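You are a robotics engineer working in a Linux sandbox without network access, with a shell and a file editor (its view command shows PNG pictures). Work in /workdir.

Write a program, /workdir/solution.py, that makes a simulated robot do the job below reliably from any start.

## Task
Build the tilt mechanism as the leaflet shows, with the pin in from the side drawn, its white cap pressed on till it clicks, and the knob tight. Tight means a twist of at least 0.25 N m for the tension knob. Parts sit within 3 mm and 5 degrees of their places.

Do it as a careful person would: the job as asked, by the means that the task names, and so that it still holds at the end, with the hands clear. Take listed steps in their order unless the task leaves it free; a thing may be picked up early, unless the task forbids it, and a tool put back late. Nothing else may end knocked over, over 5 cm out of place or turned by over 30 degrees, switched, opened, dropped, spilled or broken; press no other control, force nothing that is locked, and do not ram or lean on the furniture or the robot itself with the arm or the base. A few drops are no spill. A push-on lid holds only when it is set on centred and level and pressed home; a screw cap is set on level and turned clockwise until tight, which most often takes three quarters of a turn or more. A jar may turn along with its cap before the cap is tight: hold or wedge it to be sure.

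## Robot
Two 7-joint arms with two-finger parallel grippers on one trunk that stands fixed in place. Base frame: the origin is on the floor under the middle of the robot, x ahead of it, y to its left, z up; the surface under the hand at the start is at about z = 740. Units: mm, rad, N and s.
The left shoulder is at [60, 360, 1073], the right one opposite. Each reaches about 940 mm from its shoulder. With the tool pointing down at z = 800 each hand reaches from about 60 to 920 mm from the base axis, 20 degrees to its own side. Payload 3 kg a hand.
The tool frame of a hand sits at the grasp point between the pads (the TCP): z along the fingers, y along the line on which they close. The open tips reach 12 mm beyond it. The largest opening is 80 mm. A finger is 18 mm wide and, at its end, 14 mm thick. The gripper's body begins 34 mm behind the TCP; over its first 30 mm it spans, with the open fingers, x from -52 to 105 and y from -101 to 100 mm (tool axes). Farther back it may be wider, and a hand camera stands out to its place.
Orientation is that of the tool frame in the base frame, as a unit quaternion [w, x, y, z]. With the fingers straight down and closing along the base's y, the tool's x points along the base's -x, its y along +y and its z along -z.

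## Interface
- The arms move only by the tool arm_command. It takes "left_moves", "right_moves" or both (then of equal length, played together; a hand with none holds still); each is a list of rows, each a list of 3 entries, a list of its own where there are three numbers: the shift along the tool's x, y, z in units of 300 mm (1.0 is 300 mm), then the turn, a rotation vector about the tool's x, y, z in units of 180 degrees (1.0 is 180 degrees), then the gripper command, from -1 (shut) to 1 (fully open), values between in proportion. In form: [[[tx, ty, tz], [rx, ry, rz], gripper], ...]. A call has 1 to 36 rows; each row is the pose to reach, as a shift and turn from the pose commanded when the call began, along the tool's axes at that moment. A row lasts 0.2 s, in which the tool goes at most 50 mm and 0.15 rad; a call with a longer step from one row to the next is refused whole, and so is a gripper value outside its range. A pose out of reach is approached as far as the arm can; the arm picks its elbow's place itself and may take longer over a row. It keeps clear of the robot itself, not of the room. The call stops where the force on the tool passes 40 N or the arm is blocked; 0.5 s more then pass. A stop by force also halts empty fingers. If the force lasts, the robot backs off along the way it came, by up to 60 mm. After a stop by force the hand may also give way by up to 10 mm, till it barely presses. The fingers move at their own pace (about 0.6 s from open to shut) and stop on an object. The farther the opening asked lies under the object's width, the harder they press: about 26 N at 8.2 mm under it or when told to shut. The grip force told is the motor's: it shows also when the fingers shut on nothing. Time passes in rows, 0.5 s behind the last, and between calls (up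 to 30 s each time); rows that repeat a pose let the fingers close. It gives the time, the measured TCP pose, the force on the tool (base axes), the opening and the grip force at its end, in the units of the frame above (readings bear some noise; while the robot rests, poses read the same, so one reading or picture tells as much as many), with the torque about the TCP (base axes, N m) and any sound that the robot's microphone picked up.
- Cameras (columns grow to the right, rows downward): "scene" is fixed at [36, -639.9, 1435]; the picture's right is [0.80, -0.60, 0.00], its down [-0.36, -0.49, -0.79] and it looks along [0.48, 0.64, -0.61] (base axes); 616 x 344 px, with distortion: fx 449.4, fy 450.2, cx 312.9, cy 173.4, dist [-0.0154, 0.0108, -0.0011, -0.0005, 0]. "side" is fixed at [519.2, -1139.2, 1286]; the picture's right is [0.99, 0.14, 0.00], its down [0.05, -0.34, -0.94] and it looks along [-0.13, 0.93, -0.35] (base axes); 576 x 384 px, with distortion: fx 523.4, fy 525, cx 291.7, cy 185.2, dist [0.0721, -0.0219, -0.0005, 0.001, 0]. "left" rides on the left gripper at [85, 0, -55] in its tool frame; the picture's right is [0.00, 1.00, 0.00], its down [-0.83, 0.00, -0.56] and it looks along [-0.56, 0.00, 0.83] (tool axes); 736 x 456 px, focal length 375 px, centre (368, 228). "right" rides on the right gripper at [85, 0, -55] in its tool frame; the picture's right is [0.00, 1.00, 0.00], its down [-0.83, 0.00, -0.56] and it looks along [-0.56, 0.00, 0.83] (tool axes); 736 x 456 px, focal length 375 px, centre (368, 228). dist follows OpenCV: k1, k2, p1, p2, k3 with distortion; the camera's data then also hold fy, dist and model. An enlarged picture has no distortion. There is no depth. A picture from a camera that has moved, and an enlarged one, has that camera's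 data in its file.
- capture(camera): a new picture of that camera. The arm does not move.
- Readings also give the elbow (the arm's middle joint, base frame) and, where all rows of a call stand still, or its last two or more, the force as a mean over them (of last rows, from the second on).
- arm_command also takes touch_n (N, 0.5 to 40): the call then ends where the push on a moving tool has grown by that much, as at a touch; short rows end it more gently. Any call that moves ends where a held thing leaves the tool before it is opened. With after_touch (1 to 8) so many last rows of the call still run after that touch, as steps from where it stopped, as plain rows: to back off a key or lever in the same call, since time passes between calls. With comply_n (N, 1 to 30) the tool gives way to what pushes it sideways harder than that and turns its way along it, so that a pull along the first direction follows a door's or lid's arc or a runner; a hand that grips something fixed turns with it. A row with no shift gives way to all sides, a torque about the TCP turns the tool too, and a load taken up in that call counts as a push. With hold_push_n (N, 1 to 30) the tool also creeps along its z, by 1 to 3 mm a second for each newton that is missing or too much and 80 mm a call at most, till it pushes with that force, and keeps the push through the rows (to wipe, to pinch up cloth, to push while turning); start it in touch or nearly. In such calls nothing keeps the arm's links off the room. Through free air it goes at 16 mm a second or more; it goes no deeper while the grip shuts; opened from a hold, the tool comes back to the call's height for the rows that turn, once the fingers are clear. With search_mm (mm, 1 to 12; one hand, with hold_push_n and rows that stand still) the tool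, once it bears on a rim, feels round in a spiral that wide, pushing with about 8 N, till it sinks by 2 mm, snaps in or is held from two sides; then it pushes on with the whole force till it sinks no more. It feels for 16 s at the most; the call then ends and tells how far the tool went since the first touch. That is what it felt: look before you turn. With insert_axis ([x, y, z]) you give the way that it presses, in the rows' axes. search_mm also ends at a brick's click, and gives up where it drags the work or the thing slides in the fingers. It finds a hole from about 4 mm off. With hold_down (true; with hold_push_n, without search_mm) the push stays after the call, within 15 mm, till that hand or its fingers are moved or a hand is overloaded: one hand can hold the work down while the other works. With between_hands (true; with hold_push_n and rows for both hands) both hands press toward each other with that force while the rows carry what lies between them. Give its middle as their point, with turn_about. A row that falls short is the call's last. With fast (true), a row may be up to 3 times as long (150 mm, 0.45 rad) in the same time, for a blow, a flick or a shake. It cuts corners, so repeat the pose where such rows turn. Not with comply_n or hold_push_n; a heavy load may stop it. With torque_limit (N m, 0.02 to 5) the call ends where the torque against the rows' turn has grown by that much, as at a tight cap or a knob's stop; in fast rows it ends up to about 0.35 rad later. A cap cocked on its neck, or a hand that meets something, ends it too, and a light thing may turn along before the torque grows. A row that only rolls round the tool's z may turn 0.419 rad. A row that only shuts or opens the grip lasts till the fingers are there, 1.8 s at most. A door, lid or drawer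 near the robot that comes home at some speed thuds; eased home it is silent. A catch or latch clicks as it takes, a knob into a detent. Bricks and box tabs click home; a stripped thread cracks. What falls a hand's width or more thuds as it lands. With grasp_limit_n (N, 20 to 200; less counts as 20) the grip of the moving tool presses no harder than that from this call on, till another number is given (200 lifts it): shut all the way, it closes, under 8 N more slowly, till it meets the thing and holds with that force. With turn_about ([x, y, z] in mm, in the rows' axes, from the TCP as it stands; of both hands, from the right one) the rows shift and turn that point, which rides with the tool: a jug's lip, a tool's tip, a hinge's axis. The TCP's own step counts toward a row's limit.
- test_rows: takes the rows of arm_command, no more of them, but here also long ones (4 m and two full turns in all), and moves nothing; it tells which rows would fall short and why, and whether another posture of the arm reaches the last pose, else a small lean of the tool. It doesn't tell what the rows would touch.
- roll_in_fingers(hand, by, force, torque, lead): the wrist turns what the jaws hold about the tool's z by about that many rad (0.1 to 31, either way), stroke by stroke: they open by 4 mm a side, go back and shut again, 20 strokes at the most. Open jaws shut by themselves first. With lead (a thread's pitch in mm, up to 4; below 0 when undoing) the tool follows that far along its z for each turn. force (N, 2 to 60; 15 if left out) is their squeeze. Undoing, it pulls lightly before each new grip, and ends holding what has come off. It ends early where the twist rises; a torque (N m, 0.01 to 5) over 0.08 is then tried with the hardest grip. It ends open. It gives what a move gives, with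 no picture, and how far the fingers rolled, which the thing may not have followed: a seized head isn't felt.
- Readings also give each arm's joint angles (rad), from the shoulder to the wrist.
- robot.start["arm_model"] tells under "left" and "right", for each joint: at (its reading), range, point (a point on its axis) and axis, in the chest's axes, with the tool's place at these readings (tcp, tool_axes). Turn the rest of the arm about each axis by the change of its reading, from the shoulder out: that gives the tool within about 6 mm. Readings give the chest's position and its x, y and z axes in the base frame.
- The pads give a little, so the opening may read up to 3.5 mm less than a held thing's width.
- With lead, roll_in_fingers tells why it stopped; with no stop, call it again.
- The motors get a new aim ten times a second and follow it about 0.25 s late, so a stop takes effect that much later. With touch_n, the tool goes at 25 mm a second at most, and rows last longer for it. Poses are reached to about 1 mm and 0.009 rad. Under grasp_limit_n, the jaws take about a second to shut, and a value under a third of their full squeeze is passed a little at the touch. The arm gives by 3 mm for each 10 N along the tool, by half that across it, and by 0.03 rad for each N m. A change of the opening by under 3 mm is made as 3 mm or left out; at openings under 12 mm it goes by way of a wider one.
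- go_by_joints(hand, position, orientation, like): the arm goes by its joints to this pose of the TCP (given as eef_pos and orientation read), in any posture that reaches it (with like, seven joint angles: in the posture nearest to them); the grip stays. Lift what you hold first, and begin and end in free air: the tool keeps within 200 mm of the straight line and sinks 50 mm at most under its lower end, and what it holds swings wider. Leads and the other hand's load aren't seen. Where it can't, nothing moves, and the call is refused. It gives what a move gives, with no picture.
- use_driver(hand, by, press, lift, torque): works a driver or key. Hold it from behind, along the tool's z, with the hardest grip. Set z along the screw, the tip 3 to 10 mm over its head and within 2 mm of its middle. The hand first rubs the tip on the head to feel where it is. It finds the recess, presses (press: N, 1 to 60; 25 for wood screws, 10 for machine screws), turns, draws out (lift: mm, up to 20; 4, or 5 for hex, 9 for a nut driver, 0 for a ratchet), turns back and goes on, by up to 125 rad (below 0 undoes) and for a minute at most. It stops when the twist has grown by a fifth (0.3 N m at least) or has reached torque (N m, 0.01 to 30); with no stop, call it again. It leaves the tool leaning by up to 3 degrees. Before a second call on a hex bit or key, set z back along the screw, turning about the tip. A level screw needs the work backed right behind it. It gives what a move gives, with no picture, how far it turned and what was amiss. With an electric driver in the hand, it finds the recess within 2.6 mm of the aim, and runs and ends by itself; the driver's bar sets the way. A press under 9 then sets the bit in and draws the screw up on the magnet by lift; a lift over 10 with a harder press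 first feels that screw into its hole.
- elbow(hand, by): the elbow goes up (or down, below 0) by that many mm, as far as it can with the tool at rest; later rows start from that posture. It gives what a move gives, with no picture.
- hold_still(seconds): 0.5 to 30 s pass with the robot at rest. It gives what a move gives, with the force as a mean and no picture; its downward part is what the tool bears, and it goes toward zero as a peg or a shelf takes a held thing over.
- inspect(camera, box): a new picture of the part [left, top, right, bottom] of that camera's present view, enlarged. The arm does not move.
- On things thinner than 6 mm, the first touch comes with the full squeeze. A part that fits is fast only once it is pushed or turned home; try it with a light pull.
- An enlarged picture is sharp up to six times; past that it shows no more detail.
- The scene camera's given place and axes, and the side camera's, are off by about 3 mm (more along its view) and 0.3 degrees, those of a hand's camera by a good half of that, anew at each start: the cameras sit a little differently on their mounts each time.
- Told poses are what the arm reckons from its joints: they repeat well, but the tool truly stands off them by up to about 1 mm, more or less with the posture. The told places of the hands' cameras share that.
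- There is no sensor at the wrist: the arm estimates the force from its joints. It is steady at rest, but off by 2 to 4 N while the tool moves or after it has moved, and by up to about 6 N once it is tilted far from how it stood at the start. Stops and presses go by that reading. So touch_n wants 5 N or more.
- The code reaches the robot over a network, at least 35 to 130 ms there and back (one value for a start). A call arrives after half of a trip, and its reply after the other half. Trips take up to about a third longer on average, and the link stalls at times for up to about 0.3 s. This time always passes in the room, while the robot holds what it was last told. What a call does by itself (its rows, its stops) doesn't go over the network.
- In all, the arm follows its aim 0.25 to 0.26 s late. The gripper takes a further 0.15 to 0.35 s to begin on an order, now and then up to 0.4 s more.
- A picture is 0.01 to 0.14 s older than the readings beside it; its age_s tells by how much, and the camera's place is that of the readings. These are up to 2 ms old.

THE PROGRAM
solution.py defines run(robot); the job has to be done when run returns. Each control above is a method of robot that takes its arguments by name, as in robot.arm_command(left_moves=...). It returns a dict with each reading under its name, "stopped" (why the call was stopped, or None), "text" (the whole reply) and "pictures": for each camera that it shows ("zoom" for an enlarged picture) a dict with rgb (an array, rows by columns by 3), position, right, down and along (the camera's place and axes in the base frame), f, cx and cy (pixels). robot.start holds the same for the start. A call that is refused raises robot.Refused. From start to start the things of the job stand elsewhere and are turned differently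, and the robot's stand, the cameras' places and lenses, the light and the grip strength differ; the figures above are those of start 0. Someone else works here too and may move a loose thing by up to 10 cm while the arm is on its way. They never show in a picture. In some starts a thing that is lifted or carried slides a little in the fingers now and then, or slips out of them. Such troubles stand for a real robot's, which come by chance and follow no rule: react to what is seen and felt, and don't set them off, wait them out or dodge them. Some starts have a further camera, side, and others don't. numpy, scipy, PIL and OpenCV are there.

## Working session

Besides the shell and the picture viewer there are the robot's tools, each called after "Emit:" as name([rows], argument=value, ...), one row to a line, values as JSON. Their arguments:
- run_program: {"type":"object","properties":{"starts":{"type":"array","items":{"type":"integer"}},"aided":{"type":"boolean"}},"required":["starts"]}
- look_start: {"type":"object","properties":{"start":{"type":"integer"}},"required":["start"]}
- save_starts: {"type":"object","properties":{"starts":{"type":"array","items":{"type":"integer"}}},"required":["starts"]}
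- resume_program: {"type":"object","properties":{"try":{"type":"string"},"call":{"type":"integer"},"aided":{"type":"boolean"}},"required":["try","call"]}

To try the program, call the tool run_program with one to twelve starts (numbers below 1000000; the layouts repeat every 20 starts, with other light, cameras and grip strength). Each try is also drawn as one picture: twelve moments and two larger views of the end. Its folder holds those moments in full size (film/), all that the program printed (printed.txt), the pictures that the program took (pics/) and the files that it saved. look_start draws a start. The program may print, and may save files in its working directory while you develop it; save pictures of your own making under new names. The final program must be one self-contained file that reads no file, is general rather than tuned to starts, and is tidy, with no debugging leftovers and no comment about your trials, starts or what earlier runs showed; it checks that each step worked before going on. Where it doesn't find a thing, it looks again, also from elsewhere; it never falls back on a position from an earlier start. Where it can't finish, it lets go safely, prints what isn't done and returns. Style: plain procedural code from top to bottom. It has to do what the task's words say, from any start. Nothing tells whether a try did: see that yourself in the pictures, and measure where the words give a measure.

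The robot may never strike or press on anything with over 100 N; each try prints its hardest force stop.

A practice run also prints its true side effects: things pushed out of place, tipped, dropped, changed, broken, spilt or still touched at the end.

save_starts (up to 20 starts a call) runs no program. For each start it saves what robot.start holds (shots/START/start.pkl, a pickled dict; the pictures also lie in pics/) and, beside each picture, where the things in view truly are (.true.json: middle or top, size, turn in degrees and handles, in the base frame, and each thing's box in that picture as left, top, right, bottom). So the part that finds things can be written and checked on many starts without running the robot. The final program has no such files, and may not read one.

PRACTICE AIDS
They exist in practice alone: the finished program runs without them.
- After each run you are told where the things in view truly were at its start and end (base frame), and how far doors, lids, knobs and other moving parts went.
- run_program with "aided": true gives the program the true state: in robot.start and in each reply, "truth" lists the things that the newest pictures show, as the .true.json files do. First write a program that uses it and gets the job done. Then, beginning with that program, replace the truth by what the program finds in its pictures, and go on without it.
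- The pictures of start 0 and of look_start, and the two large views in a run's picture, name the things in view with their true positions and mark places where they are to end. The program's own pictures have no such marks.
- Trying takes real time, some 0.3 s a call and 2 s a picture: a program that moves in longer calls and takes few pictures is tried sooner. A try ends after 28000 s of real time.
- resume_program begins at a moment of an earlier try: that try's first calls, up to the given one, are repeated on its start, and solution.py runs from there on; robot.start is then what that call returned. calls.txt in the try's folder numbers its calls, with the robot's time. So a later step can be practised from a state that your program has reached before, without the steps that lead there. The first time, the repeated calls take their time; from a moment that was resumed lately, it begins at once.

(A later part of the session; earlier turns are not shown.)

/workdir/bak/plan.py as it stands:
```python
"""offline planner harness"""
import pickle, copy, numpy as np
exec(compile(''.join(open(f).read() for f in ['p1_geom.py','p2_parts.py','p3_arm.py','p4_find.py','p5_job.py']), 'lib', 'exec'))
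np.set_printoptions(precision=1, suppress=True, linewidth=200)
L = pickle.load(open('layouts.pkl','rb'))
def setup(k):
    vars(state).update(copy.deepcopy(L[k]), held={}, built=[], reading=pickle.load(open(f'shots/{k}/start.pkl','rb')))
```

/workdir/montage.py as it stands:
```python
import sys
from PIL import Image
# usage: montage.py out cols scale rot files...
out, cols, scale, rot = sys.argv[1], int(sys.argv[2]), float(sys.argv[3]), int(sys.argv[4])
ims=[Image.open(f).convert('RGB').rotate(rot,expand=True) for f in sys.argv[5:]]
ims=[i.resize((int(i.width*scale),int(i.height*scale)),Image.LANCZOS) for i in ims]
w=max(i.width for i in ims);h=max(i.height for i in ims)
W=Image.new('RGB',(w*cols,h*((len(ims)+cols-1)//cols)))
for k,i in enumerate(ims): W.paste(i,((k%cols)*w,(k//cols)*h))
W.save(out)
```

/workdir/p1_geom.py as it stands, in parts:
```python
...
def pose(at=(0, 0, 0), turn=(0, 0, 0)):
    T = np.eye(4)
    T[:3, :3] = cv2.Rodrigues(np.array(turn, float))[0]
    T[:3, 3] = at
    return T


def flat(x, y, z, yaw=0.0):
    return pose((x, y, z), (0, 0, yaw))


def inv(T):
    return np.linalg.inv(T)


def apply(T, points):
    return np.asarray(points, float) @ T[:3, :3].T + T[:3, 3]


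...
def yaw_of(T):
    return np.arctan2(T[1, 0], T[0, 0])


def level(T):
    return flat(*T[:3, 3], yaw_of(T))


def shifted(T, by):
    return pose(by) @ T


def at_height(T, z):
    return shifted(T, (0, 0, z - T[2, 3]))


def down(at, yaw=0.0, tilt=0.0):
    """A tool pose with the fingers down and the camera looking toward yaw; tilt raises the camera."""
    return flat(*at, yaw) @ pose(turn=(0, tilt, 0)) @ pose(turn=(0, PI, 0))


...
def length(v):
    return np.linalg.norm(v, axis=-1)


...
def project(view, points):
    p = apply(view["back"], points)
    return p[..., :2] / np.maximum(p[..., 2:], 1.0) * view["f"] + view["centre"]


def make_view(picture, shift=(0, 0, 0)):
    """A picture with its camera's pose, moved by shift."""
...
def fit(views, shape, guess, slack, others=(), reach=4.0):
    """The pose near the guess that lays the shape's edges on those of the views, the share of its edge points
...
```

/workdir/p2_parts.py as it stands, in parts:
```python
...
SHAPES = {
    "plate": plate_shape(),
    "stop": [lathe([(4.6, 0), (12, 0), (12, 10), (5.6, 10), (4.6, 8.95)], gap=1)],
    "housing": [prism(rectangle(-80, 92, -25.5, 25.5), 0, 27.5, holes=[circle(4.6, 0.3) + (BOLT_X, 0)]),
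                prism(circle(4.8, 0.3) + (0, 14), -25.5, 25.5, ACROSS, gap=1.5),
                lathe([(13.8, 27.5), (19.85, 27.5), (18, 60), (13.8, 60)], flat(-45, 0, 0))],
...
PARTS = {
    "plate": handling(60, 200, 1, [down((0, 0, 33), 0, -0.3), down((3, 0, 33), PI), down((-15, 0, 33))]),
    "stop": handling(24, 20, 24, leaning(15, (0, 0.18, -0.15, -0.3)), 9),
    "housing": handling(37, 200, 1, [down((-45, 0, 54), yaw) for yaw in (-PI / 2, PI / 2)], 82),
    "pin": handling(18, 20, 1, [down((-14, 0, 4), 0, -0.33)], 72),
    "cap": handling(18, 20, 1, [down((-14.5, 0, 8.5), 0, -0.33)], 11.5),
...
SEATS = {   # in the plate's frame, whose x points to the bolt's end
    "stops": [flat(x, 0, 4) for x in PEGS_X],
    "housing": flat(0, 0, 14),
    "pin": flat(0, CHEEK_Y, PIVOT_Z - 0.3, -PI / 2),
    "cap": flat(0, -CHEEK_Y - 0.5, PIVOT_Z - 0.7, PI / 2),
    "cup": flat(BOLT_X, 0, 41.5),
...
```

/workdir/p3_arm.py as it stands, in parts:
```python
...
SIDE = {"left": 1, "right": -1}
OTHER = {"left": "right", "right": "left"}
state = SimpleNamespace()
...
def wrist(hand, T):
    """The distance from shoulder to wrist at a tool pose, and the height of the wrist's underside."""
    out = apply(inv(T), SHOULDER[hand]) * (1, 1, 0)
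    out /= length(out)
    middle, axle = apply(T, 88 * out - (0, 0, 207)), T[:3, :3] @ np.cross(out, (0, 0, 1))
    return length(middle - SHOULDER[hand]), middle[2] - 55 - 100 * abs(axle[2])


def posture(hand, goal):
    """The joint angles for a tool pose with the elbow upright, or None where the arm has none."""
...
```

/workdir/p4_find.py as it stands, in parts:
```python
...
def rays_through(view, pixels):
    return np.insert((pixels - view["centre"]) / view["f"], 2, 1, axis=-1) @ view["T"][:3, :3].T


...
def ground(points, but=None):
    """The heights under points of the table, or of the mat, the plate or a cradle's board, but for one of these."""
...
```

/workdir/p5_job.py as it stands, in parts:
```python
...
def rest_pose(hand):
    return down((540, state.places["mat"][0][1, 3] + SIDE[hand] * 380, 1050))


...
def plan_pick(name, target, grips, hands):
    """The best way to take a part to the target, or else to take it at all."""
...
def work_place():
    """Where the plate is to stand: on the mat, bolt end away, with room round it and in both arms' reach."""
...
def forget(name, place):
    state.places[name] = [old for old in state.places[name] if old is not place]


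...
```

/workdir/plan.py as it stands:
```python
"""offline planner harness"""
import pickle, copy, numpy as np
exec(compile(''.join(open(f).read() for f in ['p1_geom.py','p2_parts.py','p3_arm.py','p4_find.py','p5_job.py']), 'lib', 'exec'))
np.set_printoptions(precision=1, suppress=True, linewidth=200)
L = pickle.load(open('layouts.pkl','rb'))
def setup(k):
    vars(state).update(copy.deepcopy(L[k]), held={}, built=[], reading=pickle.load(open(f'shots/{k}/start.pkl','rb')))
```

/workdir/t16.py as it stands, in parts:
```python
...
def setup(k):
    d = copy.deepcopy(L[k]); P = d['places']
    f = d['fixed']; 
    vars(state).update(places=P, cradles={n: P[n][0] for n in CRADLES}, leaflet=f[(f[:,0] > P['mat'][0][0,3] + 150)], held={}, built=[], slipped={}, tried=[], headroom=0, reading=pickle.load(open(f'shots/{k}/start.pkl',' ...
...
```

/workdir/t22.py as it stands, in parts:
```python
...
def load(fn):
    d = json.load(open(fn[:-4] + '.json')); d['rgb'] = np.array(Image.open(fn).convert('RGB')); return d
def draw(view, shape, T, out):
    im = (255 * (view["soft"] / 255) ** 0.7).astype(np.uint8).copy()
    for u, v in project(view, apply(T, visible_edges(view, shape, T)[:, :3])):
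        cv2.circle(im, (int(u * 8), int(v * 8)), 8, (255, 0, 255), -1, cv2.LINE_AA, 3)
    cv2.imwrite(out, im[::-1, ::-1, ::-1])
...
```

View /tmp/m.jpg

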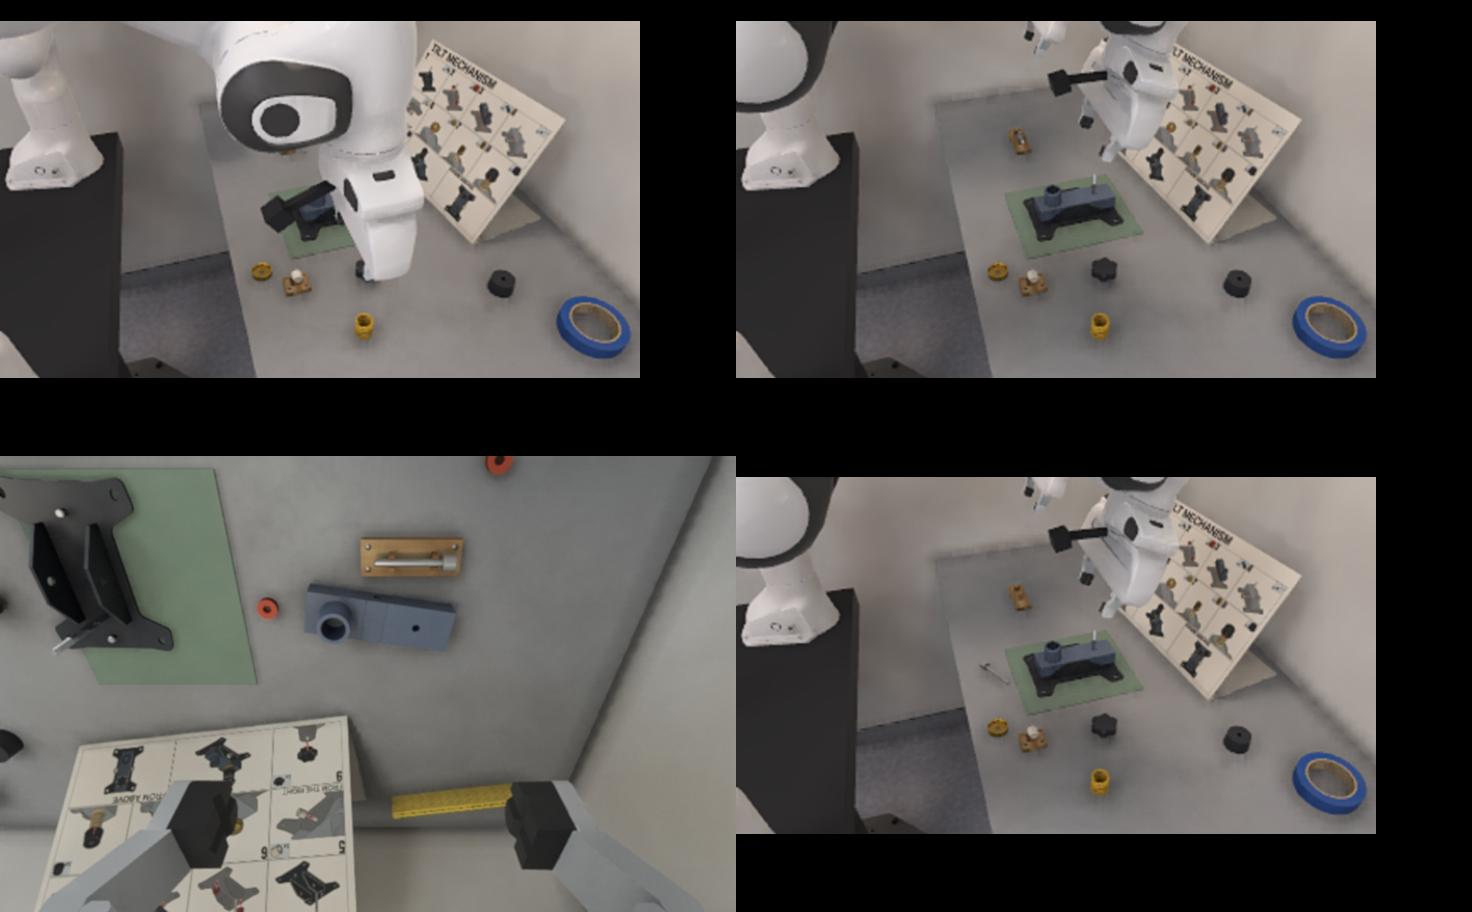

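```bash
cd /workdir && grep -B3 -A1 "leant on" runs/026_start123/log.txt | tr -s ' ' | cut -c1-220 | head -8; cat > /tmp/w.py <<'E'
exec(open('/workdir/t22.py').read().split("if __name__")[0])
v = make_view(load('runs/034_start348/pics/000_left.png'))
for px in ((715, 0), (570, 325), (400, 375), (50,368)):
    r = rays_through(v, np.array(px, float)); print(px, v['T'][:3, 3] + r * (740 - v['T'][2, 3]) / r[2])
st = sorted(glob.glob('runs/034_start348/state_*.pkl'), key=lambda s: int(s.split('_')[-1][:-4]))[-1]
vars(state).update(pickle.load(open(st, 'rb'))); print('mat', state.places['mat'][0][:3, 3], yaw_of(state.places['mat'][0]))
L = pickle.load(open('layouts.pkl','rb'))
for k in range(20):
    P = L[k]['places']; m = P['mat'][0][:3, 3]
    print(k, m[:2], 'max y', max((T[1, 3] - m[1], n) for n in P for T in P[n]), 'min y %.0f' % min(T[1, 3] - m[1] for n in P for T in P[n]), 'min x %.0f' % min(T[0, 3] - m[0] for n in P for T in P[n]), 'pin', P['pin'][0][:2, 3] - m[:2])
E
python /tmp/w.py; python montage.py /tmp/m.jpg 4 0.6 0 $(for k in 0 1 2 3 4 5 6 7 8 9 10 11; do ls shots/$k/pics/*scene.png; done)
```

```text
 [40 t=40] r 3 [ 506.1 -145.8 875.5] yaw 89 F [ 0.3 -0.2 -2.5] Mz 0.0 o 17.0 g 22.0 q [ 0.05 0.18 0.37 -1.68] Ey -324 
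 [41 t=42] r 6 [ 506.4 -145.6 899.8] yaw 89 F [ 1.2 -0.5 -1.5] Mz 0.02 o 17.0 g 22.7 q [ 0.04 0.11 0.37 -1.65] Ey -325 
 [42 t=45] r 14 [556. -95.6 900.2] yaw 89 F [0.5 1.9 0.5] Mz 0.13 o 17.0 g 21.5 q [ 0.8 0.94 0. -0.61] Ey -142 
 [43 t=48] r 5 [559. -93.5 846.5] yaw 89 F [1.1 1.4 2. ] Mz -0.03 o 17.0 g 21.9 q [ 0.8 1.06 -0. -0.57] Ey -134 {'touch_n': 15} the right wrist leant on something, up to 36 N | stops so far: 1 | stopped in row 4 (right h
 [44 t=50] r 2 [558.9 -93.6 846.4] yaw 89 F [1.2 1.3 1.9] Mz -0.04 o 80.0 g 0.1 q [ 0.8 1.06 -0. -0.57] Ey -134 {'grasp_limit_n': 200} the right wrist leant on something, up to 8 N | stops so far: 1
 [45 t=51] r 3 [558.4 -94.2 929. ] yaw 89 F [ 1. 2.5 -0.1] Mz -0.01 o 80.0 g 0.0 q [ 0.81 0.88 -0.01 -0.63] Ey -146 stops so far: 1
--
 [581 t=586] l 1 [498.7 256.5 776.8] yaw -45 F [-2.9 -0.8 -1.6] Mz 0.47 o 21.2 g 22.5 q [ 0.32 0.41 0.02 -2.31] Ey 296 stops so far: 1
(715, 0) [501.76 592.29 740.  ]
(570, 325) [964.84 593.61 740.  ]
(400, 375) [1103.27  317.67  740.  ]
(50, 368) [1083.89 -328.07  740.  ]
mat [642. -11. 740.] 0.0
0 [489.  40.] max y (np.float64(341.0), 'pin') min y -343 min x -224 pin [-44. 341.]
1 [588.  91.] max y (np.float64(380.0), 'stop') min y -348 min x -186 pin [-43. 340.]
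2 [690. 139.] max y (np.float64(342.0), 'pin') min y -342 min x -209 pin [-46. 342.]
3 [639.  40.] max y (np.float64(341.0), 'pin') min y -279 min x -165 pin [-44. 341.]
4 [642. 139.] max y (np.float64(342.0), 'pin') min y -395 min x -175 pin [-47. 342.]
5 [639.  40.] max y (np.float64(409.0), 'stop') min y -285 min x -203 pin [-44. 341.]
6 [537. -53.] max y (np.float64(345.0), 'stop') min y -332 min x -227 pin [-93. 334.]
7 [687. 139.] max y (np.float64(342.0), 'pin') min y -430 min x -200 pin [-42. 342.]
8 [639. -11.] max y (np.float64(391.0), 'stop') min y -315 min x -191 pin [-44. 342.]
9 [591.  88.] max y (np.float64(343.0), 'pin') min y -313 min x -182 pin [-47. 343.]
10 [690. 139.] max y (np.float64(342.0), 'pin') min y -331 min x -221 pin [-45. 342.]
11 [489.  40.] max y (np.float64(341.0), 'pin') min y -398 min x -159 pin [-45. 341.]
12 [639.  91.] max y (np.float64(340.0), 'pin') min y -439 min x -207 pin [-44. 340.]
13 [639.  -8.] max y (np.float64(339.0), 'pin') min y -360 min x -191 pin [-45. 339.]
14 [639.  40.] max y (np.float64(382.0), 'stop') min y -338 min x -200 pin [-45. 341.]
15 [591.  40.] max y (np.float64(341.0), 'pin') min y -341 min x -195 pin [-47. 341.]
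16 [690. -59.] max y (np.float64(340.0), 'pin') min y -320 min x -194 pin [-46. 340.]
17 [636.  88.] max y (np.float64(343.0), 'pin') min y -324 min x -185 pin [-41. 343.]
18 [639. 139.] max y (np.float64(342.0), 'pin') min y -313 min x -173 pin [-44. 342.]
19 [639. 139.] max y (np.float64(366.0), 'stop') min y -355 min x -165 pin [-45. 342.]
```

View /tmp/m.jpg

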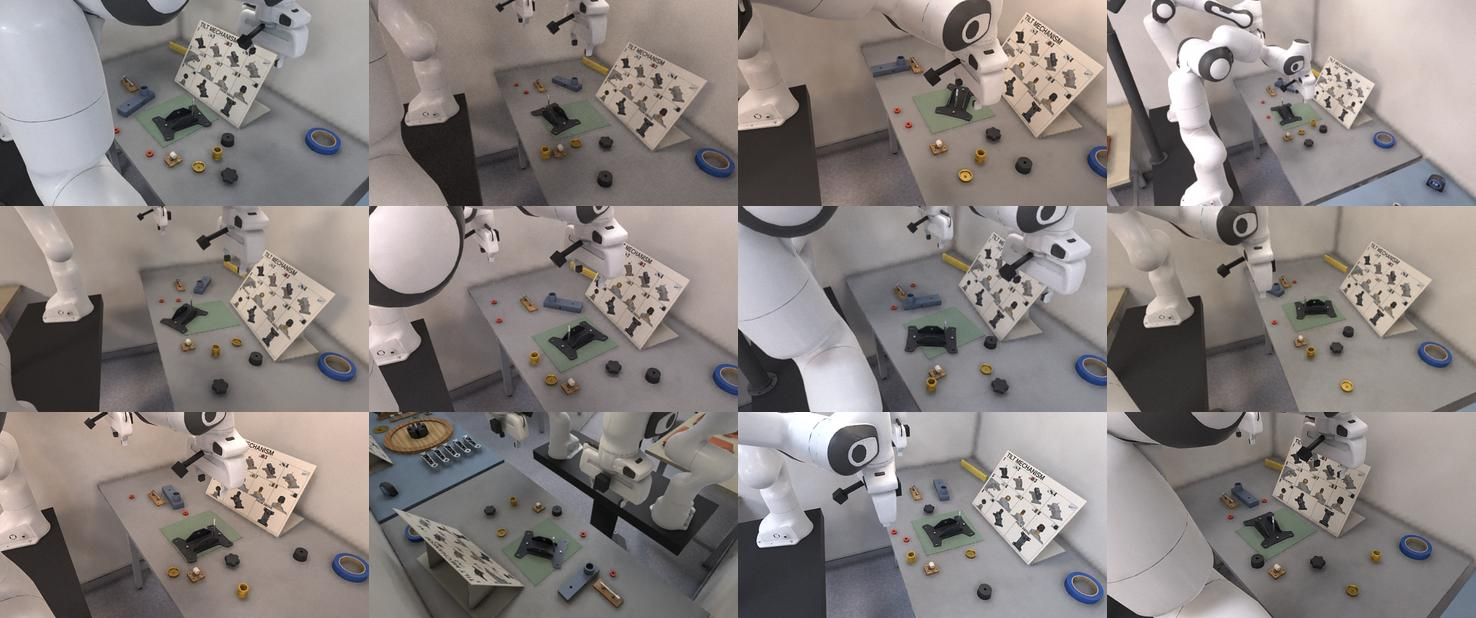

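```bash
cd /workdir && cat > t25.py <<'E'
exec(open("t16.py").read().split("if __name__")[0])
import glob
def q56(hand, T):
    q = posture(hand, T); return None if q is None else q[[3, 4, 5, 6]]
for run, hand, T in (('034_start343', 'left', flat(453.08, 62.55, 747.7, np.radians(-60.5)) @ pose(turn=(0, .07, 0)) @ PARTS['pin'].grips[0]),
                     ('034_start343', 'left', flat(451.9, 65.2, 749, np.radians(-60.5)) @ PARTS['pin'].grips[0]),
                     ('034_start355', 'right', down((413, 44, 758), 0, -0.33))):
    vars(state).update(pickle.load(open(sorted(glob.glob(f'runs/{run}/state_*.pkl'))[-1], 'rb')))
    print(run, wrist(hand, T), [q56(hand, shifted(T, (0, 0, up))) for up in (0, 50, 110)], length((T - rest_pose(OTHER[hand]))[:2, 3]))
rows = {}
for k in range(20):
    setup(k); W = work_place()
    for name, seat in [('plate', None), ('stop', SEATS['stops'][0]), ('stop', SEATS['stops'][1])] + [(n, SEATS[n]) for n in ('housing', 'pin', 'cap', 'cup', 'spring', 'cover', 'knob')]:
        target = W if seat is None else W @ seat @ pose((0,0,PARTS[name].drop))
        hands = {'pin': ['left'], 'cap': ['right']}.get(name, SIDE); grips = PARTS[name].grips[:1 if name == 'knob' else 9]
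        p = plan_pick(name, target, grips, hands); forget(name, p.place)
        G = [p.place @ p.grip] + ([target @ p.grip] if len(PARTS[name].folds) == 1 and p.ready else [])
        rows.setdefault(name, []).extend(np.r_[q56(p.hand, shifted(g, (0, 0, up))), apply(g, (0, 0, -207))[1] - state.places['mat'][0][1, 3]] for g in G for up in (0, 110))
        if seat is None: state.places['plate'] = [W]
        else: state.built.append((name, seat))
for n, r in rows.items(): print(n, np.min(r, 0), np.max(r, 0))
E
python t25.py
```

```text
034_start343 (np.float64(373.9571260753702), np.float64(865.3049876411791)) [None, array([ 2.49,  1.01,  0.09, -1.3 ]), array([ 2.59,  0.55,  0.18, -0.9 ])] 424.9123560258346
034_start343 (np.float64(364.7318961045508), np.float64(852.3845555685294)) [array([ 2.48, -0.86, -0.26,  0.23]), array([ 2.44,  1.42,  0.09, -1.69]), array([ 2.58,  0.9 ,  0.13, -1.2 ])] 428.0584866836762
034_start355 (np.float64(430.0346483996855), np.float64(856.5316942418891)) [array([ 2.23, -1.13,  0.26,  1.89]), array([ 2.31, -0.94,  0.3 ,  1.7 ]), array([ 2.37, -0.72,  0.38,  1.5 ])] 396.86899601757756
plate [   1.17   -1.05    0.1    -2.85 -141.13] [  2.45   0.98   1.25   1.87 115.14]
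stop [   1.39   -0.61    0.03   -2.31 -141.  ] [  2.87   0.13   0.91   0.75 409.  ]
housing [  1.44  -0.     0.2   -3.21 -60.  ] [  2.72   0.     0.97   1.36 363.17]
pin [ 1.74  0.41  0.31 -2.56 51.08] [  2.74   1.15   0.89  -1.42 424.08]
cap [   1.62    0.44    0.25   -2.66 -260.08] [  2.99   1.65   0.69  -1.28 -82.08]
cup [   1.04   -0.      0.04   -1.32 -439.  ] [   2.81    0.      1.06   -0.36 -123.  ]
spring [   1.37   -0.      0.13   -1.21 -363.  ] [  2.75   0.     0.96   0.3  -20.  ]
cover [   1.06   -0.      0.15   -0.82 -355.  ] [  2.67   0.12   0.94  -0.25 -99.  ]
knob [   1.2    -0.      0.11   -1.51 -395.  ] [  2.74   0.     1.02   0.03 151.  ]
```

```bash
cd /workdir && cat > t26.py <<'E'
exec(open('t22.py').read().split("if __name__")[0])
def lying(name, T):
    head, tip = ground(apply(level(T), [(0, 0, 0), (70, 0, 0)])) + (9, 4)
    return at_height(level(T), head) @ pose(turn=(0, (head - tip) / 70, 0))
for run, T0, lo in (('034_start348', flat(459.5, 43, 749, np.radians(-60)), 420), ('034_start343', flat(453.5, 62.6, 749, np.radians(-60.5)), 178)):
    st = sorted(glob.glob(f'runs/{run}/state_*.pkl'), key=lambda s: int(s.split('_')[-1][:-4]))[-1]
    vars(state).update(pickle.load(open(st, 'rb')))
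    fs = sorted(glob.glob(f'runs/{run}/pics/*_zoom.png'), key=lambda f: int(f.split('/')[-1].split('_')[0])); print(run, len(fs), fs[-1])
    n = 0
    for fn in fs:
        if int(fn.split('/')[-1].split('_')[0]) < lo: continue
        d = load(fn); v = make_view(d)
        uv = project(v, apply(T0, [[-14, 0, 0], [70, 0, 0]]))
        if not ((uv > 0) & (uv < v['size'])).all(): continue
        hand = 'left' if v['T'][1, 3] > -100 else 'right'; cam = state.cameras[hand]
        v = make_view(d, (v['T'] @ inv(cam.mount))[:3, :3] @ cam.shift)
        A = fit([v], SHAPES['pin'], lying('pin', T0), [2.5, 2.5, 2.5, 0, .05, .05], (), 5)
        B = fit([v], SHAPES['pin'], lying('pin', T0), [2.5, 2.5, .1, 0, .002, .05], (), 5)
        C = fit([v], SHAPES['pin'], lying('pin', T0 @ pose((14, 0, 0))), [2.5, 2.5, .1, 0, .002, .05], (), 5)
        print(fn[-13:], hand[0], 'cam', v['T'][:3, 3].round(), 'free %.2f' % A[1], A[0][:3, 3], 'laid %.2f' % B[1], B[0][:3, 3], 'slid %.2f' % C[1])
        draw(v, SHAPES['pin'], B[0], f'/tmp/c{n}{run[-1]}.jpg'); n += 1
        if n > 9: break
E
rm -f /tmp/c*.jpg; python t26.py
```

```text
034_start348 564 runs/034_start348/pics/1152_zoom.png
/424_zoom.png l cam [ 560.  190. 1150.] free 0.64 [457.39  43.9  747.51] laid 0.62 [457.82  44.46 749.12] slid 0.38
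/425_zoom.png l cam [ 560.  190. 1150.] free 0.62 [457.26  43.8  747.25] laid 0.56 [458.31  44.85 749.14] slid 0.36
/430_zoom.png r cam [ 562. -189. 1144.] free 0.85 [459.81  44.78 744.66] laid 0.79 [460.95  42.24 748.88] slid 0.52
/431_zoom.png r cam [ 562. -189. 1144.] free 0.82 [460.03  44.27 745.52] laid 0.78 [460.95  42.23 748.86] slid 0.51
/434_zoom.png l cam [411. 125. 957.] free 0.46 [459.43  44.42 747.84] laid 0.46 [459.16  44.9  749.06] slid 0.30
/437_zoom.png l cam [412. 125. 957.] free 0.55 [459.23  42.73 744.96] laid 0.51 [458.27  44.36 749.09] slid 0.24
/438_zoom.png l cam [412. 125. 957.] free 0.50 [458.6   44.04 748.  ] laid 0.50 [458.36  44.51 749.11] slid 0.30
/445_zoom.png l cam [ 562.  190. 1150.] free 0.65 [457.33  43.74 746.97] laid 0.60 [458.37  44.85 749.14] slid 0.38
/446_zoom.png l cam [ 562.  190. 1150.] free 0.64 [457.39  43.81 747.27] laid 0.59 [458.35  44.81 749.14] slid 0.37
/451_zoom.png r cam [ 562. -190. 1144.] free 0.84 [459.57  44.61 744.5 ] laid 0.79 [460.76  41.97 748.87] slid 0.53
034_start343 1242 runs/034_start343/pics/2671_zoom.png
/209_zoom.png l cam [396. 160. 890.] free 0.60 [453.54  62.09 748.06] laid 0.58 [453.24  62.62 748.9 ] slid 0.32
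/211_zoom.png l cam [397. 160. 890.] free 0.56 [453.44  62.18 748.34] laid 0.57 [453.19  62.57 748.97] slid 0.39
/220_zoom.png l cam [ 563.  190. 1141.] free 0.68 [452.25  61.59 746.48] laid 0.63 [453.06  62.48 748.99] slid 0.38
/221_zoom.png l cam [ 563.  190. 1141.] free 0.65 [451.94  61.4  746.37] laid 0.60 [452.6   62.24 748.96] slid 0.37
/224_zoom.png r cam [ 563. -191. 1146.] free 0.77 [452.5   64.06 745.54] laid 0.75 [453.45  61.92 748.9 ] slid 0.46
/225_zoom.png r cam [ 563. -191. 1146.] free 0.78 [452.47  64.13 745.37] laid 0.76 [453.49  61.83 748.91] slid 0.45
/226_zoom.png r cam [ 563. -191. 1146.] free 0.71 [452.69  63.74 746.19] laid 0.71 [453.41  62.07 748.9 ] slid 0.46
/230_zoom.png l cam [408. 142. 919.] free 0.62 [453.07  62.57 747.75] laid 0.66 [452.77  63.13 748.94] slid 0.38
/234_zoom.png l cam [409. 141. 834.] free 0.72 [453.71  62.79 748.3 ] laid 0.72 [453.47  63.23 748.86] slid 0.35
/250_zoom.png l cam [396. 159. 889.] free 0.62 [451.84  63.88 748.15] laid 0.62 [451.52  64.42 749.07] slid 0.31
```

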